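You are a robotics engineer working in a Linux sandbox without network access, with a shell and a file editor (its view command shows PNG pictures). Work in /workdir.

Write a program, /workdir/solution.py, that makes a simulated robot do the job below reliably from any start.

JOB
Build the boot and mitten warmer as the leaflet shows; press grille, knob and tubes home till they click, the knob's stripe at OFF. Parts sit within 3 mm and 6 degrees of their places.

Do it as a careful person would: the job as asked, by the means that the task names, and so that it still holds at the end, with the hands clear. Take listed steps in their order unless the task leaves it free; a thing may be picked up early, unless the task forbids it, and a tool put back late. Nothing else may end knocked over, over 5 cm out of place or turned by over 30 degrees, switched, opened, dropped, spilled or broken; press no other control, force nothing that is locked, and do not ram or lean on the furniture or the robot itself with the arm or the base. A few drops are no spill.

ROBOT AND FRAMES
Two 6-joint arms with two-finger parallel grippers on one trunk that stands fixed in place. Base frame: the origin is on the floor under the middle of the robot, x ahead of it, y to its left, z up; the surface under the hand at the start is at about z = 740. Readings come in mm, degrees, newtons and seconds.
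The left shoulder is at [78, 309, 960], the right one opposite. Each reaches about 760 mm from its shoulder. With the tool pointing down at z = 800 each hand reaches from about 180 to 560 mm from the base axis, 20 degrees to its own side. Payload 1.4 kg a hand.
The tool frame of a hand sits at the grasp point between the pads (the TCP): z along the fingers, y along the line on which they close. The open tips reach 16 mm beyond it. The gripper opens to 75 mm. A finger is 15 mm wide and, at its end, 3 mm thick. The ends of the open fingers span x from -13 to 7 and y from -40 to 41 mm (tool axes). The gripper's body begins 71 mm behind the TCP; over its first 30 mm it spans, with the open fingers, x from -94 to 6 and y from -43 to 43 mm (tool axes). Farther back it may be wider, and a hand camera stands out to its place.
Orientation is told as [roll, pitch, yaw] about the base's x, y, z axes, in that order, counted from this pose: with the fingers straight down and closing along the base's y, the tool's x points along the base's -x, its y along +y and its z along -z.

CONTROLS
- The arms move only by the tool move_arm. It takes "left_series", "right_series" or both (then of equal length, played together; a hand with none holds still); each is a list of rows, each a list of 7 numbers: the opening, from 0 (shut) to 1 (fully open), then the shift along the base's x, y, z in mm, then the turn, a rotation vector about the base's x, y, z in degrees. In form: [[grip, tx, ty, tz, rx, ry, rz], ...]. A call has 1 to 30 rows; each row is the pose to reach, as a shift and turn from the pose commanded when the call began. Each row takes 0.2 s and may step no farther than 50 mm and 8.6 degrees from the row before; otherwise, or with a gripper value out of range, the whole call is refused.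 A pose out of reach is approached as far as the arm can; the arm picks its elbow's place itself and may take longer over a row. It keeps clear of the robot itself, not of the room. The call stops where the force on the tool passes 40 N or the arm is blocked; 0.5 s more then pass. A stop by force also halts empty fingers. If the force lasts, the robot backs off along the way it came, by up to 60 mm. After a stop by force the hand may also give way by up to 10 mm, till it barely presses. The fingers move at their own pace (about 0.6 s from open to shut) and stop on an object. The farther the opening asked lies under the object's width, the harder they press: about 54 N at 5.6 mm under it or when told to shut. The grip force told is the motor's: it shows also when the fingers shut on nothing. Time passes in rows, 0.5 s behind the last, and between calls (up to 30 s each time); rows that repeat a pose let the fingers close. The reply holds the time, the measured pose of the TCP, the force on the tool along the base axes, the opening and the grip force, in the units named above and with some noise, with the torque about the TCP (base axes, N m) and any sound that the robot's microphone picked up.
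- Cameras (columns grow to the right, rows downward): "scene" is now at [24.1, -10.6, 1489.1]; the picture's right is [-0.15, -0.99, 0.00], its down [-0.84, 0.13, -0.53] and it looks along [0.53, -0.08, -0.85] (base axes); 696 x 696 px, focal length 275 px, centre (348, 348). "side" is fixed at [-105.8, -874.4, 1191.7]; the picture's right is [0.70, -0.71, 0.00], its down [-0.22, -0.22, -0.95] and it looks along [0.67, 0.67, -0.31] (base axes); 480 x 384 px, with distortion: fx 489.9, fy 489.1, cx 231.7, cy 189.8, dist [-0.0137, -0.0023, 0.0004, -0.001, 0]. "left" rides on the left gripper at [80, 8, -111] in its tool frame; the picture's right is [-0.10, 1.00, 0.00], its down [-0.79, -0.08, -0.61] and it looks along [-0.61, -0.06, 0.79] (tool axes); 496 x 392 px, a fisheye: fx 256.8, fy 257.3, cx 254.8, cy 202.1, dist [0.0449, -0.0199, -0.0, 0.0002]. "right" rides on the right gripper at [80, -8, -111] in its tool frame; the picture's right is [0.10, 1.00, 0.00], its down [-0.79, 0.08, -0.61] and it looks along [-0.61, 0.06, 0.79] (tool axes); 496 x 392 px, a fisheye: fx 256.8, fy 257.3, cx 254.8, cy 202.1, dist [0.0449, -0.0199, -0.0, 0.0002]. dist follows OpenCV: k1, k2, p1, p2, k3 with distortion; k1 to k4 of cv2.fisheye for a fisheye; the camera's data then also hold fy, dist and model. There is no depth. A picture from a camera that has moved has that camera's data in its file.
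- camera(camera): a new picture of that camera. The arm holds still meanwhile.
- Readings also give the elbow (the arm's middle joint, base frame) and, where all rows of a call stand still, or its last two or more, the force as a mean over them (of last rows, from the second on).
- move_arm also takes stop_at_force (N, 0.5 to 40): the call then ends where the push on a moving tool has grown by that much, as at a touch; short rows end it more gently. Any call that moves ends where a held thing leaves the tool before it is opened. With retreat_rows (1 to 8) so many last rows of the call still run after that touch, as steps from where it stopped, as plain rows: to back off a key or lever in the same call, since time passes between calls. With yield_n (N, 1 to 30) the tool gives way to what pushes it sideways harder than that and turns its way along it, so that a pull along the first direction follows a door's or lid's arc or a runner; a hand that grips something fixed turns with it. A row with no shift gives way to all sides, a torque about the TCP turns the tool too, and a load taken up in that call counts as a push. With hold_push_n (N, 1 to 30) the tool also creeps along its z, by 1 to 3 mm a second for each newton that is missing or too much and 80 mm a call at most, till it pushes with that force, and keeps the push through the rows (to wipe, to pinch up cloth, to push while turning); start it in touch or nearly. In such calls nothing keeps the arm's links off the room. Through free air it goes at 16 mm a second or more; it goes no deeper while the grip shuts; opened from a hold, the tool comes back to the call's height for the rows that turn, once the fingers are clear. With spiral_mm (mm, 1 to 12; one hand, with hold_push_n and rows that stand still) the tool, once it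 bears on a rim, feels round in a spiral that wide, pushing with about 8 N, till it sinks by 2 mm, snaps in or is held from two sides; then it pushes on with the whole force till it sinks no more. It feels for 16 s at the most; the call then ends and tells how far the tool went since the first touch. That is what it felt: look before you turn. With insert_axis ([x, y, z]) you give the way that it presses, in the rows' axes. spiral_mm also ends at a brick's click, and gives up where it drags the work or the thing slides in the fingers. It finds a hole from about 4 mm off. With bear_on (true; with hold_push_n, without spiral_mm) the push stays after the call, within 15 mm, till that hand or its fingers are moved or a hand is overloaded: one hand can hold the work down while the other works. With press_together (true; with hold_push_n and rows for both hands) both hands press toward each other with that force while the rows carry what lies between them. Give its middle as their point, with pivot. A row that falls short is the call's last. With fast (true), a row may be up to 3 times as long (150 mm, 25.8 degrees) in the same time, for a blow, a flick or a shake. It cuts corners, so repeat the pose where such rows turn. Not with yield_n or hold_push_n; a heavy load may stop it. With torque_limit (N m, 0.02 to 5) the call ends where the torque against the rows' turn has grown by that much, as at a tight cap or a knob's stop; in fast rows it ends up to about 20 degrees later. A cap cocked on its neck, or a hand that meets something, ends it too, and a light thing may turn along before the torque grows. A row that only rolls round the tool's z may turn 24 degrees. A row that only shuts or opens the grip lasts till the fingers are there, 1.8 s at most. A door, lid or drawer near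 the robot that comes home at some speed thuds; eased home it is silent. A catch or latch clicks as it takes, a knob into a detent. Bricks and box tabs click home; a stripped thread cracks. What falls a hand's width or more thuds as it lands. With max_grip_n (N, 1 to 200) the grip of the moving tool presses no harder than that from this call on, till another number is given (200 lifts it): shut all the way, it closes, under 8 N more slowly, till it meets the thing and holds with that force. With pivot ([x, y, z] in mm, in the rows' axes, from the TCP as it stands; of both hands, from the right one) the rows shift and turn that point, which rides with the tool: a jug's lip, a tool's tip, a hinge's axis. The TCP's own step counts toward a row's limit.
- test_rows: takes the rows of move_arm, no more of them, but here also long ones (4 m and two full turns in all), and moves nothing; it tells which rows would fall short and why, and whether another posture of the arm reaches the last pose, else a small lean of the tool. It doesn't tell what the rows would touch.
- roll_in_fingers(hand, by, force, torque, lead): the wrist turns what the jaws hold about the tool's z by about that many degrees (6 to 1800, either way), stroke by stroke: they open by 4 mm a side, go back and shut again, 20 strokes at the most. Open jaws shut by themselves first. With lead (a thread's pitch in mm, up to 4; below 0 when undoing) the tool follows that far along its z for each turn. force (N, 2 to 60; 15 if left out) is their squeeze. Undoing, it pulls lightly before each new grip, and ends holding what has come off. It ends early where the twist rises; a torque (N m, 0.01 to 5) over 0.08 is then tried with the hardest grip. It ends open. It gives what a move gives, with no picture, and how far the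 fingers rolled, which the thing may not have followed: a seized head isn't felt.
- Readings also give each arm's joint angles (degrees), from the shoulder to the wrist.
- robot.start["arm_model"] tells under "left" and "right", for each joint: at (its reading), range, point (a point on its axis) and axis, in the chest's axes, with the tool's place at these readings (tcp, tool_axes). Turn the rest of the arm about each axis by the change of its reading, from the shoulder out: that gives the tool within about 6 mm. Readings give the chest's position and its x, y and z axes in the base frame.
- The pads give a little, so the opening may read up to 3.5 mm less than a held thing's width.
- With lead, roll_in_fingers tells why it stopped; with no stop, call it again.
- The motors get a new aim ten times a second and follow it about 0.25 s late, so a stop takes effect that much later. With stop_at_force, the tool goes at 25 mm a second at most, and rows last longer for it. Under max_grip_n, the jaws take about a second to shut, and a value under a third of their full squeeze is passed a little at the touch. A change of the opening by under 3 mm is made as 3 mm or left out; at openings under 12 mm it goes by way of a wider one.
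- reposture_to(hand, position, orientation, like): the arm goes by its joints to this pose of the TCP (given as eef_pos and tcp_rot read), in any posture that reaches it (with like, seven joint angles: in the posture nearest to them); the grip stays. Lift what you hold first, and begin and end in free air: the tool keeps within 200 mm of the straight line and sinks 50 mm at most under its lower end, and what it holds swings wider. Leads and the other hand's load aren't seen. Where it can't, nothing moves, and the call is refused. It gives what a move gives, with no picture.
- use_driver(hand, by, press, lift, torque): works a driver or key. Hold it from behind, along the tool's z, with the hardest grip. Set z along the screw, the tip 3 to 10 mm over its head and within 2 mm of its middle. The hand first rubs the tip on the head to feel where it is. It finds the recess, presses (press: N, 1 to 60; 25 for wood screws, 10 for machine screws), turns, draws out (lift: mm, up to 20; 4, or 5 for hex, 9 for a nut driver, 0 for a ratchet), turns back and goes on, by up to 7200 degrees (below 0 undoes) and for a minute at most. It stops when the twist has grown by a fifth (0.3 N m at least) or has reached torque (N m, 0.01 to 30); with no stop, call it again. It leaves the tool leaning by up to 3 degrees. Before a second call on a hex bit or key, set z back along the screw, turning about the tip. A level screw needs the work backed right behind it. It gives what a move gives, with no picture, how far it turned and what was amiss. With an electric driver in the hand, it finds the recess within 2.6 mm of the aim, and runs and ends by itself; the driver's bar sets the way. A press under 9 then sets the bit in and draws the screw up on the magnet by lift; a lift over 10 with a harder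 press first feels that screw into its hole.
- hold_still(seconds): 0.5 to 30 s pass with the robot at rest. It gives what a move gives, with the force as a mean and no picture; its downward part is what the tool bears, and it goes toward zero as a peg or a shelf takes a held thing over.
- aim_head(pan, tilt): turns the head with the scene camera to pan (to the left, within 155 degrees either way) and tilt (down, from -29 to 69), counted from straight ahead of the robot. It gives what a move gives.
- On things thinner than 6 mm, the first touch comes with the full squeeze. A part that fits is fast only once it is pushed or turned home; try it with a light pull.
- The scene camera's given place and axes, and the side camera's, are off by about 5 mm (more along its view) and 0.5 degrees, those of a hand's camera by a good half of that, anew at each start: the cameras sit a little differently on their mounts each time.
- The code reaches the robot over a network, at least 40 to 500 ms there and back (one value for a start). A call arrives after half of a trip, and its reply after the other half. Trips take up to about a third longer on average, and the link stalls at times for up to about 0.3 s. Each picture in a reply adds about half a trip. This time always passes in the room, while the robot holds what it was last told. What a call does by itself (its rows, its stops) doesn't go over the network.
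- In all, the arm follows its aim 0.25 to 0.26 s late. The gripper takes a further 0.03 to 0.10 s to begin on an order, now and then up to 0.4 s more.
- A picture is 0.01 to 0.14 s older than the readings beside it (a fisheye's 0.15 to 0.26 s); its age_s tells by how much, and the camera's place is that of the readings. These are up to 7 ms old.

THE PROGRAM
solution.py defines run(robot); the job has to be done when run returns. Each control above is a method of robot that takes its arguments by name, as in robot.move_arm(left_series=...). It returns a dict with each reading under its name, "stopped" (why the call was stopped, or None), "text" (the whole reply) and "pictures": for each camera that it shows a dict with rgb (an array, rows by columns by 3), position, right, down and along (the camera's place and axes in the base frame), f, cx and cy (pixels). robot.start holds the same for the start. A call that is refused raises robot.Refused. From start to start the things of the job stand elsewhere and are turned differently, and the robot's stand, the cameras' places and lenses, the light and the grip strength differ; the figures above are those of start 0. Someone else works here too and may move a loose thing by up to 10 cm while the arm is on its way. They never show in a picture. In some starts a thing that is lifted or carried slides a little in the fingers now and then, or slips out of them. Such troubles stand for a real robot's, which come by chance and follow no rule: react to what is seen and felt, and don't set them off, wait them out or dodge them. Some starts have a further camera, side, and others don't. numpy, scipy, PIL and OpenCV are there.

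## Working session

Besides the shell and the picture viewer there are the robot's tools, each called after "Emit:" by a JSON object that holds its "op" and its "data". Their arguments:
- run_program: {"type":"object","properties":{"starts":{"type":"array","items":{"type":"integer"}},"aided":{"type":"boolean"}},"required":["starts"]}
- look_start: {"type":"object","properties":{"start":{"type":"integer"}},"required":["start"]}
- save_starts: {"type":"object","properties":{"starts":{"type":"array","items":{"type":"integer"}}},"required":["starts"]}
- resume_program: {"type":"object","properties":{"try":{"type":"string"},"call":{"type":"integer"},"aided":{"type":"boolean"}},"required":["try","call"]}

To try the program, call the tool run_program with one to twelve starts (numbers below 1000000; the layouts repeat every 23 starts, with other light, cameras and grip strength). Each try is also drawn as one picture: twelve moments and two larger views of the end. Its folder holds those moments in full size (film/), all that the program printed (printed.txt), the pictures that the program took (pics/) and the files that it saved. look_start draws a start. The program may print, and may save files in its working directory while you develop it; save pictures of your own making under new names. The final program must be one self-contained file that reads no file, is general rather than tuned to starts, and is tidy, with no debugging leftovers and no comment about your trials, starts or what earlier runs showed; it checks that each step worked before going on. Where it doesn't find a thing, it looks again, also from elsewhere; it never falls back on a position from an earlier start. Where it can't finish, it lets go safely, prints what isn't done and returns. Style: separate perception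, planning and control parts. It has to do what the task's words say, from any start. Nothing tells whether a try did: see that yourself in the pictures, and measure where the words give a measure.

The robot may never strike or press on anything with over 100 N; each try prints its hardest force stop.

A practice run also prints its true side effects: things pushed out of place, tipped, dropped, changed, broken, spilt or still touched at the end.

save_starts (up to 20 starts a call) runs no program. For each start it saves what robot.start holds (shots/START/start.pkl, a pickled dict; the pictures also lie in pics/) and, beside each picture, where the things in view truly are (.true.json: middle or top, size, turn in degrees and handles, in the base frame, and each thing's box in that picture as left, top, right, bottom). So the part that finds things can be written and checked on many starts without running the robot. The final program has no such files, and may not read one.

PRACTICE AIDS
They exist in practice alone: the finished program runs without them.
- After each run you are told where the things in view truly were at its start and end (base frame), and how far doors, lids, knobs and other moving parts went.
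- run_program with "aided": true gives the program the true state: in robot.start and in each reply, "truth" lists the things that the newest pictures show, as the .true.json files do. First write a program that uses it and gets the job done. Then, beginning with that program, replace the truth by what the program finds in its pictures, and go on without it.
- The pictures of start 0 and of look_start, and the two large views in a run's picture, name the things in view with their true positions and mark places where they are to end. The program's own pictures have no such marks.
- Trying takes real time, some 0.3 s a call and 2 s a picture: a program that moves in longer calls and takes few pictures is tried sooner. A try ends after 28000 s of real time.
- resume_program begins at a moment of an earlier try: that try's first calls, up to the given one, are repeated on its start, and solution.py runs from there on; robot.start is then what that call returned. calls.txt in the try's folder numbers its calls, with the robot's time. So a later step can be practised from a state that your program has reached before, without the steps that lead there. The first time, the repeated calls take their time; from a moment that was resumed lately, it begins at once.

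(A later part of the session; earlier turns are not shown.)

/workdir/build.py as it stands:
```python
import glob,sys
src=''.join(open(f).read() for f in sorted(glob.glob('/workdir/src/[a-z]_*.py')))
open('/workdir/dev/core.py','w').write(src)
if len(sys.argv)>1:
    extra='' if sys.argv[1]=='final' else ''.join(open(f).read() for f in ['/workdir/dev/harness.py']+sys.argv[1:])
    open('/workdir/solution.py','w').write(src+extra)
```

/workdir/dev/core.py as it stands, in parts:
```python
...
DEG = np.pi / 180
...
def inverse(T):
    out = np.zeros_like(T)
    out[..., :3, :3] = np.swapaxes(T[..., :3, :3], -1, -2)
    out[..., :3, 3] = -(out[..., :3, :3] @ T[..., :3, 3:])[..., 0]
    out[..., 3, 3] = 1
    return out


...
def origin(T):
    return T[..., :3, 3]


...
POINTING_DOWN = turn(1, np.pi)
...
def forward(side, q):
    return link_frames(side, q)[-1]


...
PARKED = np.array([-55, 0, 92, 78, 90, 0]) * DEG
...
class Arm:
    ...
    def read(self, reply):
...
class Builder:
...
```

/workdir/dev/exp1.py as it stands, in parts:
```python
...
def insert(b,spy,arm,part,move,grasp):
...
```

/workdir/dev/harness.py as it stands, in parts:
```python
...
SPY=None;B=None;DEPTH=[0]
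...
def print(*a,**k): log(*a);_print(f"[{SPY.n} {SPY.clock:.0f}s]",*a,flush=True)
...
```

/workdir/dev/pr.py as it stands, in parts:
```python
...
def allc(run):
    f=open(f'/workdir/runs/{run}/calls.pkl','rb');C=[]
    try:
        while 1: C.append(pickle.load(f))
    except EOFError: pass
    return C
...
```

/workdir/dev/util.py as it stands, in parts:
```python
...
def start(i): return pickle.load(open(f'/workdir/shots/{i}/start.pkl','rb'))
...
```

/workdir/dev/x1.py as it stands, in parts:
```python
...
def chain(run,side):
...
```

```bash
cd /workdir; cat dev/harness.py; cat dev/x1.py dev/pr.py; cat runs/032_start17/printed.txt | tail -20; tail -5 runs/032_start17/calls.txt
```

```text
# ---------------- development harness ----------------
import pickle,time,sys,traceback,os,io
np.set_printoptions(precision=1,suppress=True,linewidth=220)
RESUME=None;STOP_AFTER=None;OVERLAYS=True
class Spy:
    def __init__(s,robot):
        s.robot=robot;s.start=robot.start;s.Refused=robot.Refused;s.n=0;s.f=open('calls.pkl','wb');pickle.dump(('start',{},robot.start),s.f);s.clock=robot.start['clock'];s.truth={};s.t0=time.time();s.rows=0;s.pics=0
        s.note(robot.start)
    def note(s,r):
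        if r.get('truth'): s.seen=r['truth'] if isinstance(r['truth'],list) else r['truth'].get('things',[])
        else: s.seen=[]
        for t in s.seen:
            if t['name']=='blower base': s.truth['base']=t
    def __getattr__(s,name):
        def call(**kw):
            if name=='camera': flush()
            try: r=getattr(s.robot,name)(**kw)
            except s.Refused as e:
                s.n+=1;pickle.dump((name,kw,str(e)),s.f);log('REFUSED',name,e);raise
            s.n+=1;pickle.dump((name,kw,r),s.f);s.f.flush()
            if 'clock' in r: s.clock=r['clock']
            if name=='camera': s.note(r);s.pics+=1;s.picn=s.n
            if r.get('stopped') or r.get('heard'): log('TEXT',name,r.get('stopped'),r.get('heard'))
            return r
        return call
SPY=None;B=None;DEPTH=[0]
LOGF=open('log.txt','w');_print=print
def log(*a): _print(f"[{SPY.n:3d} {SPY.clock:5.0f}]"+' '*DEPTH[0],*a,flush=True,file=LOGF)
def print(*a,**k): log(*a);_print(f"[{SPY.n} {SPY.clock:.0f}s]",*a,flush=True)
FITS=[]
def note_fit(view,shape,start,f):
    FITS.append((view,shape,start,f,view.pose.copy()))
def _wrap_fit(name,single):
    inner=globals()[name]
    def w(views,shape,start,*a,**k):
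        FD[0]+=1
        try: f=inner(views,shape,start,*a,**k)
        finally: FD[0]-=1
        if FD[0]==0: note_fit(views if single else views[-1],shape,start,f)
        return f
    globals()[name]=w
FD=[0]
for _n,_s in (('fit_pose',0),('fit_widely',0),('fit_near_or_far',1)): _wrap_fit(_n,_s)
def nm(shape): return getattr(shape,'name',None) or {id(BASE):'base',id(LEAFLET):'leaflet',id(TUBE_BOARD):'board',id(NOZZLE_RACK):'rack'}.get(id(shape),'fingers')
def flush():
    if FITS and OVERLAYS:
        v=FITS[-1][0]
        im=cv2.resize((255*(np.clip(v.rgb,0,255)/255.)**.75).astype(np.uint8)[:,:,::-1],None,fx=2,fy=2,interpolation=cv2.INTER_CUBIC);keep=v.pose
        for vv,shape,st,f,pose in FITS:
            if vv is not v: continue
            v.pose=pose
            for T,col in ((st,(0,0,255)),(f.pose,(0,255,0))):
                for u in v.pixels(shape.contours(T,v.eye)[0]):
                    if abs(u).max()<3000: cv2.circle(im,tuple(int(x) for x in np.round((u+.5)*2-.5)),0,col,-1)
        v.pose=keep
        cv2.imwrite(f'v{SPY.picn:03d}.jpg',im if v.fisheye is None else im[::-1,::-1],[1,88])
    FITS.clear()
def fits(shape):
    l=[(st,f) for v,s,st,f,p in FITS if s is shape]
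    if not l: return ''
    st,f=l[-1];d=difference(st,f.pose)
    return f"sup {f.support:.2f} vis {f.visible:.2f} moved {np.linalg.norm(d[:3]):.1f}mm {np.linalg.norm(d[3:])/DEG:.1f}d"
def show(T): return 'None' if T is None else f"{origin(T)} lean {lean_of(T)/DEG:.0f}"
TN={'impeller':'fan impeller','grille':'fan grille','knob':'timer knob','cartridge':'charcoal cartridge','short tube':'short air tube','long tube':'long air tube','mitten nozzle':'mitten nozzle','boot nozzle':'boot nozzle'}
def vs_truth(shape,pose):
    tb=SPY.truth.get('base');c=[t for t in SPY.seen if t['name']==TN.get(getattr(shape,'name',''))]
    if not tb or not c or pose is None or B.world.base.pose is None: return ''
    T=shift(*tb['centre'][:2],795)@turn(2,tb['yaw']*DEG);dyaw=wrap(heading_of(T)-heading_of(B.world.base.pose))
    P=T@inverse(B.world.base.pose)@pose
    t=min(c,key=lambda t:np.linalg.norm(origin(P)-t['centre']))
    out=f"ERR {origin(P)-t['centre']} tilt est {min(lean_of(P),np.pi-lean_of(P))/DEG:.0f} true {t['tilt']}"
    if shape is KNOB: out+=f" yaw err {wrap(heading_of(P)-(t['yaw']+90)*DEG)/DEG:.1f}"
    return out
def trace(cls,name,before=None,after=None):
    inner=getattr(cls,name)
    def w(self,*a,**k):
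        t=time.process_time()
        if before: log(name,before(self,*a,**k));DEPTH[0]+=1
        try: r=inner(self,*a,**k)
        finally:
            if before: DEPTH[0]-=1
        if after:
            x=after(self,r,*a,**k);t=time.process_time()-t
            if x is not None: log(name+':',x,f'cpu {t:.0f}s' if t>3 else '')
        return r
    setattr(cls,name,w)
def smove(m):
    if m is None: return 'None'
    a,b=m.start@m.grasp,m.goal@m.grasp
    return f"{m.part.shape.name} {m.side} cost {m.cost:.1f} sure {m.sure} from {origin(m.start).round()} lean {180-lean_of(a)/DEG:.0f} roll {np.degrees(np.arcsin(a[2,1])):.0f} to {m.seat.spot if m.seat else origin(m.goal).round()} lean {180-lean_of(b)/DEG:.0f} hold {origin(m.grasp@shift(PINCH))[2]:.0f} open {m.opening:.0f}"
def sgrasp(g):
    if g is None: return 'None'
    p=inverse(g);return f"at {origin(p)} ax {np.degrees(np.arctan2(p[0,2],-p[2,2])):.1f} {np.degrees(np.arcsin(p[1,2])):.1f}"
trace(Builder,'calibrate',lambda s,arm:arm.side)
trace(Builder,'survey',lambda s,*a,**k:'',lambda s,r,*a,**k:'lost: '+str([nm(t.shape) for t in s.world.parts+s.world.fixtures if t.pose is None]))
trace(Builder,'supply',lambda s,seats:f"======== {seats[0].kind.name} (real {time.time()-SPY.t0:.0f}s, {SPY.pics} pics)")
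trace(Builder,'find_foot',lambda s,*a:'',lambda s,r,arm,t,v:f'odds {t.foot_odds:.1f} axis {t.pose[:3,2].round(1)}')
trace(Thing,'weigh_ends',None,lambda s,r,e:f'{e:.1f}')
for _n in ('put_right','inspect','clear_hands','put_down','look_among','fit','turn_to_off'): trace(Builder,_n,lambda s,*a,**k:'')
trace(Builder,'grip',None,lambda s,r,arm,part,*a:f"width {arm.width} {sgrasp(s.hold.grasp)}")
trace(Builder,'let_go',None,lambda s,r,*a:'')
trace(GraspPlanner,'next_move',None,lambda s,r,*a:smove(r))
trace(GraspPlanner,'righting_move',None,lambda s,r,*a:smove(r))
trace(PathPlanner,'route',None,lambda s,r,side,*a:'NONE' if r is None else (f"{side} {len(r[0])} min gap {r[1].min():.0f}" if r[1].min()<3 or len(r[0])>100 else None))
SUR=[0]
trace(Calibration,'surprise',None,lambda s,r,*a:SUR.__setitem__(0,r))
trace(Perception,'look',None,lambda s,v,name:f"{name} base {v.shows_base} {fits(BASE)}"+(f" surprise {SUR[0]:.1f}" if v.shows_base else ''))
trace(Perception,'measure',None,lambda s,r,v,t:f"{nm(t.shape)} {r} {fits(t.shape)} {show(t.pose)} {vs_truth(t.shape,t.pose)}")
trace(Perception,'find',None,lambda s,r,v,t,*a:f"{nm(t.shape)} {show(t.pose) if r else False} {vs_truth(t.shape,t.pose)}" if v.fisheye is not None or SPY.pics>1 else None)
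trace(Perception,'measure_held',None,lambda s,r,v,p,tool,g:f"{fits(p.shape)} {sgrasp(r)} {vs_truth(p.shape,tool@inverse(g[-1] if r is None else r))}")
trace(Perception,'measure_seated',None,lambda s,r,v,p:f"{nm(p.shape)} {r} {fits(p.shape)} lean {lean_of(p.pose)/DEG:.1f} {vs_truth(p.shape,p.pose)}")
trace(Insertion,'steer',None,lambda s,r,aside,stages,**o:f"aim {np.array(aside[:2],float)} F {max(x[1] for x in stages):.1f} h {stages[-1][0]:.1f} circ {o.get('circling',0)} -> {s.offset()} w {s.arm.width}")
trace(Insertion,'seek',None,lambda s,r,*a:r)
trace(Insertion,'mount',None,lambda s,r,*a:f'seek: {r}')
trace(Builder,'press_home',None,lambda s,r,*a:'press: '+str(s.hold.part.clicked))
trace(Perception,'find_stuck',None,lambda s,r,v,p,*a:f'{r} {fits(p.shape)} {vs_truth(p.shape,p.pose)}')
trace(Insertion,'resists_pull',None,lambda s,r,*a:r)
def named(): return {k:v for k,v in globals().items() if isinstance(v,Shape) or (isinstance(v,type) and v.__module__==Shape.__module__)}
def save(b):
    ids={id(v):k for k,v in named().items()};ids[id(SPY)]='SPY';ids[id(b.grasp_planner.grasps)]='grasps'
    with open(f'state{SPY.n}.pkl','wb') as f:
        p=pickle.Pickler(f);p.persistent_id=lambda o:ids.get(id(o));p.dump(b.__dict__)
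def load(b,file):
    objs=dict(named(),SPY=SPY,grasps=b.grasp_planner.grasps)
    class U(pickle.Unpickler):
        def persistent_load(s,k): return objs[k]
    d=U(open(file,'rb')).load()
    def fill(new,fresh):
        for k,v in fresh.__dict__.items(): new.__dict__.setdefault(k,v)
    for k in ('eyes','grasp_planner','path_planner','world','calibration'): fill(d[k],getattr(b,k))
    for s in MIRROR: fill(d['arms'][s],b.arms[s])
    b.__dict__.update(d)
    for a in b.arms.values():
        if isinstance(a.sounds,str): a.sounds=[]
class Enough(BaseException): pass
_next=Builder.next_task
def next_task(self):
    save(self)
    if STOP_AFTER and STOP_AFTER(self): raise Enough
    return _next(self)
Builder.next_task=next_task
def run(robot):
    global SPY,B
    SPY=Spy(robot);SPY.picn=0;B=Builder(SPY)
    if RESUME:
        load(B,RESUME);SPY.n=int(RESUME.split('state')[-1][:-4])
    try: B.build()
    except Enough: pass
    except Exception: print(traceback.format_exc())
    flush();B.finish();print('UNDONE',B.undone(),f"real {time.time()-SPY.t0:.0f}s cpu {time.process_time():.0f}s pics {SPY.pics}")
from pr import *
from core import *
np.set_printoptions(precision=1,suppress=True,linewidth=200)
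def chain(run,side):
    c=allc(run)
    def pose(r):
        T=shift(r[side+'_eef_pos']);T[:3,:3]=Rotation.from_euler('xyz',r[side+'_tcp_rot'],True).as_matrix();return T@POINTING_DOWN
    T=pose(c[0][2]);out=[]
    for n,(name,kw,r) in enumerate(c):
        if name=='move_arm' and side+'_series' in kw and isinstance(r,dict):
            s=np.array(kw[side+'_series'][-1]);T=T.copy();T[:3,:3]=Rotation.from_rotvec(s[4:]*DEG).as_matrix()@T[:3,:3];T[:3,3]+=s[1:4]
            out.append((n,solve_joints(side,T)/DEG,solve_joints(side,pose(r))/DEG,origin(pose(r))-origin(T),r[side+'_joint angles'],r['text']))
        if name=='reposture_to' and kw['hand']==side:
            T=shift(kw['position']);T[:3,:3]=Rotation.from_euler('xyz',kw['orientation'],True).as_matrix();T=T@POINTING_DOWN
    return out
if __name__=='__main__':
  for n,qc,q,d,ja,t in chain('030_start7','left'):
    if 283<n<345: print(n,qc,q-qc,d,np.delete(ja,2)-q)
  print([t for n,qc,q,d,ja,t in chain('030_start7','left') if n==327][0])
from util import *
def allc(run):
    f=open(f'/workdir/runs/{run}/calls.pkl','rb');C=[]
    try:
        while 1: C.append(pickle.load(f))
    except EOFError: pass
    return C
if __name__=='__main__':
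  import re
  R=[]
  for d in sorted(sum((glob.glob(f'/workdir/runs/{p}*') for p in sys.argv[1:]),[])):
    run=d.split('/')[-1];C=allc(run);prev=None
    for i,c in enumerate(C):
        if not isinstance(c[2],dict) or 'right_eef_pos' not in c[2]: continue
        if c[0]=='move_arm':
            s='right' if 'right_series' in c[1] else 'left';S=np.array(c[1][s+'_series']);r=c[2]
            moved=np.linalg.norm(np.array(r[s+'_eef_pos'])-prev[s+'_eef_pos'])
            if S[-1,0]==0 and S[-1,3]<-25 and moved<20:
                m=re.search(r'row (\d+)',r['stopped'] or '')
                k=int(m[1]) if m else 0
                R.append((np.linalg.norm(S[-1,1:4]),run,i,len(S),k,np.linalg.norm(S[:,1:4],axis=1).round(),np.linalg.norm(S[-1,4:]).round(),r.get('heard'),round(r['clock']-prev['clock'],1)))
        prev=c[2]
  for x in sorted(R,key=lambda x:x[0]): print(f"{x[0]:.0f}",*x[1:5],'rot',x[6],x[7],x[8], x[5][-6:] if x[4] else '')
[474 905s] before [3.9, 77.0, 0.0, -1.1, 88.0, 74.2, -29.2] [586.9, 239.3, 896.0]
[476 907s] after resync [3.9, 72.9, 0.0, -2.2, 84.5, 73.9, -29.5] [606.5, 237.6, 941.2] [  3.9  54.5  45.   64.4  74.2 -29.2]
[479 910s] after rise [3.8, 70.4, 0.0, 2.0, 81.9, 73.7, -29.8] [611.1, 237.6, 947.7] [  3.8  57.6  28.7  68.5  73.7 -29.5]
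[479 910s] UNDONE ['boot nozzle'] real 15s cpu 1s pics 0
510 906.3 s reposture_to
511 907.3 s hold_still
512 908.4 s hold_still
513 909.4 s move_arm
514 910.4 s hold_still
```

```bash
cd /workdir; awk -v a=470 -v b=515 '{n=substr($0,2,3)+0; if(n>=a&&n<=b)print}' runs/031_start17/log.txt | cut -c1-260
```

```text
[474   840]   let_go:  
[474   840] supply ======== boot nozzle (real 1142s, 108 pics)
[474   840]  next_move: boot nozzle left cost 2.7 sure True from [380. -60. 774.] lean 35 roll 0 to (-111.0, 38.0) lean 35 hold -0 open 57 
[474   840]  route: right 106 min gap 7 
[475   846]  route: left 117 min gap 46 
[478   852]  look: left base False  
[478   852]  measure: boot nozzle True sup 0.80 vis 1.00 moved 2.8mm 0.1d [380.9 -62.5 774.7] lean 0 ERR [-2.2  1.8  0.7] tilt est 0 true 0 
[478   852]  next_move: boot nozzle left cost 2.7 sure True from [381. -63. 775.] lean 35 roll -0 to (-111.0, 38.0) lean 35 hold -0 open 57 
[482   860]  look: left base False  
[482   860]  measure: boot nozzle True sup 0.75 vis 1.00 moved 0.9mm 0.5d [381.2 -63.  774. ] lean 0 ERR [-1.8  1.3  0. ] tilt est 0 true 0 
[484   865]  grip: width 44.4 at [ 0.8 -0.   8.2] ax -35.1 -0.0 
[487   868]  look: left base False  
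[487   868]  measure_held: sup 0.87 vis 0.58 moved 0.8mm 1.8d at [0.4 0.  7.5] ax -33.2 -0.1 ERR [-1.9  2.3  0.4] tilt est 1 true 1 
[491   874]  look: left base False  
[491   874]  measure_held: sup 0.88 vis 0.57 moved 1.0mm 0.5d at [0.8 0.1 7.2] ax -34.6 -0.0 ERR [ 2.4 -1.1  0.8] tilt est 2 true 3 
[491   874]  measure_seated: long tube True sup 0.73 vis 0.57 moved 1.5mm 0.7d lean 0.7 ERR [ 2.  -0.6 -0.4] tilt est 1 true 0 
[493   879]  steer: aim [-2.1 -3.9] F 0.0 h -4.5 circ 0 -> [-1.7 -4.5  0.5] w 44.4 
[494   883]  steer: aim [-1.7 -4.5] F 0.0 h -12.5 circ 0 -> [ 3.1 -5.1  0.2] w 44.4 
[495   883]  PECK probe 4.4 boot aim [-2.1 -3.9] dip [-1.7 -4.5  0.5] sink [ 3.1 -5.1  0.2] true h 1.0 tilt 1 sounds 0 0
[496   885]  steer: aim [ 3.1 -5.1] F 0.0 h 12.2 circ 0 -> [ 3.1 -5.4 11.5] w 44.4 
[498   886]  look: left base False  
[498   886]  measure_held: sup 0.91 vis 0.58 moved 1.4mm 1.0d at [ 0.3 -0.   6.9] ax -34.1 -0.3 ERR [ 6.2 -1.1  3.1] tilt est 2 true 2 
[498   886]  measure_seated: long tube True sup 0.46 vis 0.57 moved 2.0mm 1.0d lean 1.0 ERR [ 2.1 -1.5 -0.5] tilt est 1 true 0 
[500   891]  steer: aim [ 0.9 -1.3] F 0.0 h -4.5 circ 0 -> [ 2.9 -2.4  2.3] w 44.4 
[501   894]  steer: aim [ 2.9 -2.4] F 0.0 h -12.5 circ 0 -> [ 7.7 -1.9  1.1] w 44.4 
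[502   894]  PECK probe 1.5 boot aim [ 0.9 -1.3] dip [ 2.9 -2.4  2.3] sink [ 7.7 -1.9  1.1] true h 1.0 tilt 0 sounds 0 0
[503   896]  steer: aim [ 7.7 -1.9] F 0.0 h 13.1 circ 0 -> [20.9 -4.7 23.8] w 44.4 
[505   897]  look: left base False  
[505   897]  measure_held: sup 0.88 vis 0.59 moved 0.9mm 0.9d at [0.9 0.4 7.4] ax -34.2 -0.3 ERR [12.9 -2.1  5. ] tilt est 1 true 1 
[505   897]  measure_seated: long tube False sup 0.33 vis 0.68 moved 3.7mm 1.4d lean 1.0 ERR [ 2.1 -1.5 -0.5] tilt est 1 true 0 
[505   897] Setback: the long tube has come loose.
[505   897] clear_hands 
[508   899]  look: left base False  
[508   899]  measure_held: sup 0.91 vis 0.58 moved 0.6mm 1.2d at [1.  0.2 7.7] ax -33.9 -0.3 ERR [11.1 -2.3  4.4] tilt est 1 true 1 
[508   899]  put_down 
[508   899]   route: left 123 min gap 5 
[509   905]   TEXT move_arm stopped in row 21 (left hand): the arm was blocked; the commanded pose is now the measured one None
[510   906] Setback: stopped in row 21 (left hand): the arm was blocked; the commanded pose is now the measured one.
[510   906] clear_hands 
[513   908]  look: left base True sup 0.83 vis 0.35 moved 7.6mm 0.4d surprise 5.3 
[513   908]  measure_held: sup 0.88 vis 0.58 moved 0.7mm 2.3d at [ 1.4 -0.4  8.1] ax -32.8 0.3 ERR [1.4 0.1 1.8] tilt est 5 true 7 
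[513   908]  put_down 
[513   908]   route: left 106 min gap 1 
[515   910] Setback: a pose is out of reach.
[515   910] clear_hands 
```

```bash
cd /workdir/dev; cat > x7.py <<'E'
from x1 import *
for n,qc,q,d,ja,t in chain('031_start17','left'):
    if 484<n<520: print(n,qc,np.delete(ja,2),np.delete(ja,2)-qc,d)
print([t for n,qc,q,d,ja,t in chain('031_start17','left') if n==503][0])
c=allc('031_start17')
print(c[0][2]['arm_model']['left'])
E
python x7.py
```

```text
485 [ 50.6  32.1 104.6   4.   88.9   2.6] [ 50.5  32.7 104.8   4.   89.    2.6] [-0.1  0.6  0.2  0.   0.1 -0. ] [-1.4  2.8 -6.3]
488 [ 12.9  51.6  34.8  63.2 110.8  39. ] [ 13.   51.9  35.4  63.2 110.5  38.7] [ 0.1  0.3  0.6  0.  -0.3 -0.3] [-2.4 -1.6 -7.8]
489 [ 12.9  51.1  36.4  62.  110.8  39.1] [ 12.9  51.6  35.8  62.5 110.7  39. ] [ 0.   0.5 -0.6  0.5 -0.1 -0.1] [ 0.  -0.1 -2.1]
492 [ 13.7  50.8  38.2  60.3 112.3  39.5] [ 13.6  51.6  38.1  60.6 112.2  39.5] [-0.1  0.8 -0.1  0.3 -0.1 -0. ] [-0.5  1.2 -7.3]
493 [ 13.9  49.3  43.   56.6 112.2  39.4] [ 14.   49.3  42.9  56.7 112.5  39.6] [ 0.1  0.  -0.1  0.1  0.3  0.2] [-0.2  0.5  0.3]
494 [ 14.   48.9  45.5  54.4 112.2  39.5] [ 14.   48.4  45.1  54.  112.6  39.3] [ 0.  -0.5 -0.4 -0.4  0.4 -0.2] [2.9 0.6 7.8]
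496 [ 13.9  54.9  28.6  65.4 112.2  39.4] [ 13.9  55.8  27.9  65.9 112.4  39.4] [-0.   0.9 -0.7  0.5  0.2  0. ] [-0.1  0.8 -5.8]
499 [ 13.7  53.1  33.2  63.  112.   39.2] [ 13.6  54.3  31.9  64.  111.8  39.3] [-0.1  1.2 -1.3  1.  -0.2  0.1] [-0.4  0.6 -4.6]
500 [ 13.5  51.1  39.6  58.3 112.   39.1] [ 13.6  51.9  37.8  59.3 112.2  39.3] [ 0.1  0.8 -1.8  1.   0.2  0.2] [ 0.8 -0.7  1.5]
501 [ 13.6  51.3  41.   56.7 112.1  39.2] [ 13.6  51.2  39.7  57.  112.6  39.2] [-0.  -0.1 -1.3  0.3  0.5  0. ] [2.6 0.7 8.1]
503 [ 13.5  61.9  17.1  72.6 112.   39. ] [ 13.5  60.6  17.2  68.5 112.4  39.4] [ 0.  -1.3  0.1 -4.1  0.4  0.4] [14.9 -3.1 19.4]
506 [ 13.6  62.7  17.1  71.1 112.6  39.4] [ 13.5  64.6  13.9  72.7 112.5  39.4] [-0.1  1.9 -3.2  1.6 -0.1  0. ] [ 0.2  0.4 -2.8]
509 [  0.5  14.  135.9   4.8  64.4 -42.7] [  3.9  77.   -1.1  88.   74.2 -29.2] [   3.4   63.  -137.    83.2    9.8   13.5] [196.6 -12.4  89.7]
511 [  3.9  60.6  25.1  71.6  74.1 -29.4] [  3.8  71.2   1.1  82.   74.  -29.3] [ -0.1  10.6 -24.   10.4  -0.1   0.1] [ 7.4 -0.2 12.7]
514 [-26.   14.4 135.8  -3.7  77.2 -18.5] [  3.6  69.7   3.2  81.5  73.7 -29.6] [  29.6   55.3 -132.6   85.2   -3.5  -11.1] [ 219.3 -195.5  137.5]
516 [  3.7  59.3  24.2  70.7  73.6 -29.5] [  3.6  68.8   4.2  80.8  73.6 -29.6] [ -0.1   9.5 -20.   10.1   0.   -0.1] [1.  0.9 2.2]
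519 [ 33.9  14.9 135.9  -6.9  96.2  13.8] [  3.5  69.    3.4  81.9  73.5 -29.7] [ -30.4   54.1 -132.5   88.8  -22.7  -43.5] [239.8 139.1 142.1]
clock: 896.4
left_eef_pos: [633.4, 201.0, 983.0]
left_tcp_rot: [-7.9, -39.1, 35.5]
left_force: [-10.6, 2.2, 2.3]
left_torque: [0.04, 0.18, -0.11]
left_width: 44.4
left_gripper_force: 59.8
left_joint angles: [13.5, 60.6, 0.0, 17.2, 68.5, 112.4, 39.4]
left_elbow: [303.0, 242.0, 1089.8]
right_eef_pos: [213.0, -517.4, 1029.9]
right_tcp_rot: [0.0, -9.9, -54.6]
right_force: [0.2, -0.4, 0.0]
right_torque: [-0.04, -0.03, 0.04]
right_width: 62.3
right_gripper_force: 0.0
right_joint angles: [-54.8, 0.1, 0.0, 92.2, 77.7, 90.0, -0.2]
right_elbow: [72.0, -317.1, 1223.9]
left joints allow a turn about the tool's z of: [0.0, 0.0]
chest position: [-0.1, -0.2, 960.1]
chest axes: [[1.0, 0.0, 0.0002], [0.0, 1.0, 0.0001], [-0.0002, -0.0001, 1.0]]
head pan, tilt: [10.7, 63.8]
{'at': [-15.83, 12.82, 0.0, 90.86, 75.5, 90.48, -16.17], 'range': [[-148.0, 173.0], [-88.0, 118.0], [0.0, 0.0], [2.0, 175.0], [-88.0, 88.0], [2.0, 178.0], [-118.0, 118.0]], 'point': [[60.0, 300.0, -40.9], [79.2, 305.4, 0.0], [79.2, 305.4, 0.0], [135.6, 321.4, 257.4], [378.3, 390.2, 257.8], [417.3, 401.3, 184.3], [379.7, 391.0, 148.5]], 'axis': [[0.0, 0.0, -1.0], [-0.2728, 0.9621, 0.0], [0.0, 0.0, 0.0], [-0.2728, 0.9621, 0.0], [-0.2728, 0.9621, 0.0], [0.962, 0.2728, 0.0143], [-0.0115, -0.0119, 0.9999]], 'slides': [False, False, False, False, False, False, False], 'tcp': [337.2, 392.8, 17.0], 'tool_axes': [[-0.9999, 0.0059, -0.0114], [0.0058, 0.9999, 0.012], [0.0115, 0.0119, -0.9999]]}
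```

```bash
cd /workdir/dev; cat > x8.py <<'E'
from x1 import *
c=allc('032_start17')
for name,kw,r in c[1:5]:
    print(name,kw if name!='move_arm' else '',r if isinstance(r,str) else r['text'][:700],'\n')
c=allc('031_start17')
for n in (509,510,511,514,515):
    name,kw,r=c[n]
    print(n,name,kw if name!='move_arm' else '',r if isinstance(r,str) else r['text'][:600],'\n')
E
python x8.py
```

```text
reposture_to {'hand': 'left', 'position': [573.1891465933065, 240.2400600340687, 891.2117152071685], 'orientation': [-5.699999999999997, -21.7, -34.300000000000004], 'like': [3.9222438413225604, 54.46606653134947, 0.0, 45.0, 64.41523851984958, 74.23215757424427, -29.224520110422286]} clock: 906.3
left_eef_pos: [602.5, 238.1, 932.6]
left_tcp_rot: [-1.9, -27.7, -36.2]
left_force: [-7.0, 0.4, 5.3]
left_torque: [-0.02, -0.06, 0.06]
left_width: 44.4
left_gripper_force: 59.2
left_joint angles: [3.9, 73.5, 0.0, -1.6, 85.2, 74.0, -29.5]
left_elbow: [331.9, 282.2, 1035.1]
right_eef_pos: [213.3, -517.3, 1029.7]
right_tcp_rot: [0.0, -10.0, -54.6]
right_force: [0.0, 0.1, 0.4]
right_torque: [0.01, 0.02, -0.01]
right_width: 62.3
right_gripper_force: 0.1
right_joint angles: [-54.8, 0.1, 0.0, 92.2, 77.7, 89.9, -0.2]
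right_elbow: [72.0, -316.8, 1224.0]
chest position: [-0.0, -0.1, 960.1]
chest axes: [[1.0, 0.0, 0.0002], [0.0, 1.0, 0.0001], [-0.0002, -0.0001, 1.0]]
head pan, tilt: [10.7,  

hold_still {'seconds': 0.5} clock: 907.3
left_eef_pos: [606.5, 237.6, 941.2]
left_tcp_rot: [-0.9, -29.3, -36.7]
left_force: [-9.6, -0.1, 5.5]
left_mean force: [-10.32, 0.23, 4.98]
left_torque: [-0.02, 0.02, 0.08]
left_width: 44.4
left_gripper_force: 60.0
left_joint angles: [3.9, 72.9, 0.0, -2.2, 84.5, 73.9, -29.5]
left_elbow: [331.9, 281.9, 1038.0]
right_eef_pos: [213.3, -517.3, 1029.7]
right_tcp_rot: [0.0, -10.0, -54.6]
right_force: [0.0, 0.3, 0.4]
right_mean force: [-0.11, -0.19, -0.06]
right_torque: [0.01, 0.04, -0.01]
right_width: 62.3
right_gripper_force: 0.1
right_joint angles: [-54.8, 0.1, 0.0, 92.2, 77.7, 89.9, -0.2]
right_elbow: [72.0, -316.8, 1224.0]
chest position: [-0.1, -0.2, 960.1]
chest axes: [[1.0, 0.0, 

hold_still {'seconds': 0.5} clock: 908.4
left_eef_pos: [606.5, 237.4, 941.2]
left_tcp_rot: [-1.0, -29.3, -36.7]
left_force: [-10.2, 0.7, 4.8]
left_mean force: [-10.17, 0.52, 4.91]
left_torque: [-0.01, 0.02, 0.08]
left_width: 44.4
left_gripper_force: 60.0
left_joint angles: [3.9, 72.9, 0.0, -2.1, 84.5, 73.8, -29.5]
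left_elbow: [331.9, 281.9, 1038.0]
right_eef_pos: [213.3, -517.3, 1029.7]
right_tcp_rot: [0.0, -10.0, -54.6]
right_force: [0.1, 1.0, 0.0]
right_mean force: [0.11, -0.19, 0.36]
right_torque: [-0.02, -0.06, 0.0]
right_width: 62.3
right_gripper_force: 0.0
right_joint angles: [-54.8, 0.1, 0.0, 92.2, 77.7, 89.9, -0.2]
right_elbow: [72.0, -316.8, 1224.0]
chest position: [-0.1, -0.2, 960.1]
chest axes: [[1.0, 0.0, 0 

move_arm  clock: 909.4
left_eef_pos: [610.7, 238.4, 946.3]
left_tcp_rot: [-0.2, -30.2, -37.3]
left_force: [-6.3, -0.1, -2.7]
left_torque: [-0.02, 0.06, 0.01]
left_width: 44.4
left_gripper_force: 59.7
left_joint angles: [3.7, 71.3, 0.0, 0.3, 82.6, 73.7, -29.8]
left_elbow: [330.0, 282.1, 1044.0]
right_eef_pos: [213.1, -517.5, 1029.7]
right_tcp_rot: [0.0, -10.0, -54.7]
right_force: [-1.0, 0.0, -0.5]
right_torque: [0.0, 0.0, 0.0]
right_width: 62.3
right_gripper_force: 0.0
right_joint angles: [-54.9, 0.1, 0.0, 92.2, 77.7, 89.9, -0.2]
right_elbow: [72.0, -316.8, 1224.0]
left joints allow a turn about the tool's z of: [90.0, -10.0]
chest position: [0.1, -0.1, 960.1]
chest axes: [[1.0, 0.0, 0.0], [0.0, 1.0, 0 

509 move_arm  clock: 905.0
left_eef_pos: [587.1, 239.4, 896.0]
left_tcp_rot: [-5.7, -21.7, -34.3]
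left_force: [-10.7, -0.1, -0.7]
left_torque: [0.03, -0.07, 0.03]
left_width: 44.4
left_gripper_force: 60.3
left_joint angles: [3.9, 77.0, 0.0, -1.1, 88.0, 74.2, -29.2]
left_elbow: [337.0, 281.0, 1018.9]
right_eef_pos: [213.4, -517.1, 1030.0]
right_tcp_rot: [0.0, -10.0, -54.6]
right_force: [-0.4, -0.5, 0.5]
right_torque: [-0.03, 0.03, 0.01]
right_width: 62.3
right_gripper_force: 0.1
right_joint angles: [-54.8, 0.1, 0.0, 92.2, 77.7, 89.9, -0.2]
right_elbow: [72.0, -317.1, 1223.9]
left joints allow a turn about th 

510 reposture_to {'hand': 'left', 'position': [587.0999999999999, 239.40000000000003, 896.0], 'orientation': [-5.699999999999996, -21.699999999999974, -34.300000000000004], 'like': [3.9097641933627174, 62.510587945191844, 0.0, 28.596894276790486, 72.77720854373749, 74.22869322713785, -29.236978159031356]} clock: 906.1
left_eef_pos: [603.3, 238.3, 926.5]
left_tcp_rot: [-2.2, -27.1, -35.9]
left_force: [5.3, 0.0, 8.7]
left_torque: [-0.05, -0.15, 0.09]
left_width: 44.4
left_gripper_force: 59.5
left_joint angles: [3.9, 73.5, 0.0, -0.3, 84.4, 74.1, -29.4]
left_elbow: [333.1, 280.8, 1035.1]
right_eef_pos: [213.2, -517.2, 1030.0]
right_tcp_rot: [0.0, -10.0, -54.6]
right_force: [0.7, -0.5, 0.3]
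right_torque: [0.0, 0.0, 0.02]
right_width: 62.3
right_gripper_force: 0.0
right_joint angles: [-54.8, 0.1, 0.0, 92.2, 77.7, 89.9, -0.2]
right_elbow: [72.0, -317.1, 1223.9]
chest position: [-0.0, -0.1, 960.1]
ches 

511 move_arm  clock: 906.9
left_eef_pos: [611.4, 238.2, 944.2]
left_tcp_rot: [-0.3, -30.0, -36.7]
left_force: [8.6, -0.1, 8.9]
left_torque: [-0.14, -0.11, 0.06]
left_width: 44.4
left_gripper_force: 59.3
left_joint angles: [3.8, 71.2, 0.0, 1.1, 82.0, 74.0, -29.3]
left_elbow: [328.9, 282.1, 1044.8]
right_eef_pos: [213.1, -517.3, 1030.0]
right_tcp_rot: [0.0, -10.0, -54.6]
right_force: [0.1, -0.2, -0.6]
right_torque: [0.02, -0.01, 0.0]
right_width: 62.3
right_gripper_force: 0.0
right_joint angles: [-54.8, 0.1, 0.0, 92.2, 77.7, 89.9, -0.2]
right_elbow: [72.0, -317.1, 1223.9]
left joints allow a turn about the to 

514 move_arm  clock: 909.0
left_eef_pos: [610.5, 239.8, 947.8]
left_tcp_rot: [-0.5, -30.0, -36.7]
left_force: [-8.8, -2.0, -8.1]
left_torque: [0.06, 0.2, 0.12]
left_width: 44.4
left_gripper_force: 59.9
left_joint angles: [3.6, 69.7, 0.0, 3.2, 81.5, 73.7, -29.6]
left_elbow: [327.2, 283.0, 1050.8]
left hand out of reach, approached as far as the arm can: row 1 (row 1: joint 3 at its end (1 is at the shoulder); short by 9.0 mm and 2.0 degrees)
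right_eef_pos: [213.4, -517.1, 1030.0]
right_tcp_rot: [0.0, -10.0, -54.6]
right_force: [0.9, -0.3, 0.0]
right_torque: [0.01, -0.01, -0.04]
right_width: 62.3
right_grippe 

515 reposture_to {'hand': 'left', 'position': [610.5000000000001, 239.8, 947.8], 'orientation': [-0.4999999999999848, -30.000000000000004, -36.699999999999996], 'like': [3.5669204187104615, 59.455588788863345, 0.0, 24.270734167944333, 70.72741120866615, 73.70457995005624, -29.54906186238187]} clock: 910.0
left_eef_pos: [611.0, 238.0, 950.3]
left_tcp_rot: [-0.4, -30.4, -36.9]
left_force: [7.0, -0.4, 4.6]
left_torque: [0.02, -0.13, -0.03]
left_width: 44.4
left_gripper_force: 60.2
left_joint angles: [3.7, 69.3, 0.0, 3.7, 81.1, 73.6, -29.5]
left_elbow: [326.2, 283.0, 1053.0]
right_eef_pos: [213.2, -517.2, 1030.0]
right_tcp_rot: [0.0, -10.0, -54.6]
right_force: [-0.1, -0.3, 0.7]
right_torque: [0.03, -0.03, -0.01]
right_width: 62.3
right_gripper_force: 0.1
right_joint angles: [-54.8, 0.1, 0.0, 92.2, 77.7, 89.9, -0.2]
right_elbow: [72.0, -317.1, 1223.9]
chest position: [0.1, -0.1, 960.1]
 
```

```bash
cd /workdir; cat > dev/k7.py <<'E'
RESUME='/workdir/runs/031_start17/state474.pkl'
def build(self):
    arm=self.arms['left'];arm.opening=0
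    arm.read(SPY.start);print('before',SPY.start['left_joint angles'],SPY.start['left_eef_pos'])
    def go(q):
        pose=forward('left',q)
        turns = Rotation.from_matrix((pose @ inverse(POINTING_DOWN))[:3, :3]).as_euler("xyz", True)
        try:
            r=SPY.reposture_to(hand='left', position=origin(pose).tolist(),orientation=turns.tolist(),like=np.insert(q / DEG, 2, 0).tolist())
            print('asked',q/DEG,origin(pose),'got',r['left_joint angles'],r['left_eef_pos'],r['stopped'])
        except SPY.Refused as e: print('refused',e)
        r=SPY.hold_still(seconds=0.5);print('then',r['left_joint angles'],r['left_eef_pos'])
    go(np.array([4,25,75,60,74,-29])*DEG)
    go(np.array([4,10,90,60,74,-29])*DEG)
    go(PARKED)
Builder.build=build
Builder.finish=lambda s:None
E
python build.py dev/k7.py
```

```text
(no output)
```

Emit:
{"op": "resume_program", "data": {"try": "031_start17", "call": 509, "aided": true}}

```text
start 17: the program ran to its end; ended at 912 s after 6 calls; force stops 0; side effects: md head long1 is still touched; picture: runs/033_start17/film.png
truly, at the start (base frame, mm): blower base middle [557.0, 111.0, 773.0], turned -101.0 degrees; fan impeller middle [394.0, 283.0, 753.0], turned -105.0 degrees; charcoal cartridge middle [382.0, 70.0, 760.0], turned -137.0 degrees; charcoal cartridge middle [415.0, 187.0, 760.0], turned 165.0 degrees; boot nozzle middle [417.0, -262.0, 774.0], turned -165.0 degrees; mitten nozzle middle [369.0, -28.0, 779.0], turned -158.0 degrees; mitten nozzle middle [393.0, -188.0, 779.0], turned -98.0 degrees; boot nozzle middle [627.0, -255.0, 774.0], turned -27.0 degrees; long air tube middle [656.0, 506.0, 756.0], turned -51.0 degrees; short air tube middle [490.0, 393.0, 763.0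], turned -116.0 degrees; short air tube middle [639.0, 336.0, 756.0], turned 69.0 degrees; long air tube middle [416.0, 429.0, 756.0], turned 110.0 degrees; fan grille middle [380.0, 492.0, 750.0], turned 127.0 degrees; timer knob middle [471.0, -352.0, 749.0], turned -69.0 degrees; tube board middle [550.0, 420.0, 753.0], turned -90.0 degrees; nozzle rack middle [550.0, -220.0, 749.0], turned -90.0 degrees
truly, at the end (base frame, mm): blower base middle [557.0, 111.0, 773.0], turned -101.0 degrees; fan impeller middle [541.0, 211.0, 788.0], turned 84.0 degrees; charcoal cartridge middle [517.0, 82.0, 795.0], turned -117.0 degrees; charcoal cartridge middle [527.0, 137.0, 795.0], turned 7.0 degrees; boot nozzle middle [574.0, -5.0, 927.0], turned -71.0 degrees; mitten nozzle middle [602.0, 140.0, 886.0], turned -83.0 degrees; mitten nozzle middle [588.0, 67.0, 886.0], turned -19.0 degrees; boot nozzle middle [216.0, 506.0, 1019.0], turned 163.0 degrees; long air tube middle [615.0, 213.0, 843.0], turned -32.0 degrees; short air tube middle [588.0, 68.0, 820.0], turned 4.0 degrees; short air tube middle [601.0, 140.0, 820.0], turned 7.0 degrees; long air tube middle [574.0, -5.0, 843.0], turned -12.0 degrees; fan grille middle [541.0, 210.0, 799.0], turned -71.0 degrees; timer knob middle [504.0, 14.0, 805.0], turned -103.0 degrees; tube board middle [550.0, 420.0, 753.0], turned -90.0 degrees
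[474 905s] before [3.9, 77.0, 0.0, -1.1, 88.0, 74.2, -29.2] [586.9, 239.3, 896.0]
[475 907s] asked [  4.  25.  75.  60.  74. -29.] [486.3 244.8 977.4] got [4.0, 24.6, 0.0, 75.4, 58.6, 74.0, -29.2] [490.4, 244.6, 979.2] None
[476 908s] then [3.9, 23.4, 0.0, 76.7, 58.2, 74.0, -29.2] [486.8, 245.5, 981.4]
[477 909s] asked [  4.  10.  90.  60.  74. -29.] [420.7 249.4 998.1] got [3.9, 10.4, 0.0, 90.7, 59.4, 74.0, -29.2] [420.9, 250.0, 992.6] None
[478 910s] then [3.9, 10.4, 0.0, 91.1, 59.4, 74.0, -29.2] [419.2, 250.2, 990.3]
[479 911s] asked [-55.   0.  92.  78.  90.   0.] [ 212.2  517.4 1031.1] got [-54.8, 0.4, 0.0, 91.9, 77.7, 90.1, -0.2] [213.6, 519.3, 1029.7] None
[480 912s] then [-54.9, 0.4, 0.0, 91.9, 77.7, 90.0, -0.2] [213.8, 519.1, 1029.8]
[480 912s] UNDONE ['boot nozzle'] real 11s cpu 1s pics 0
```

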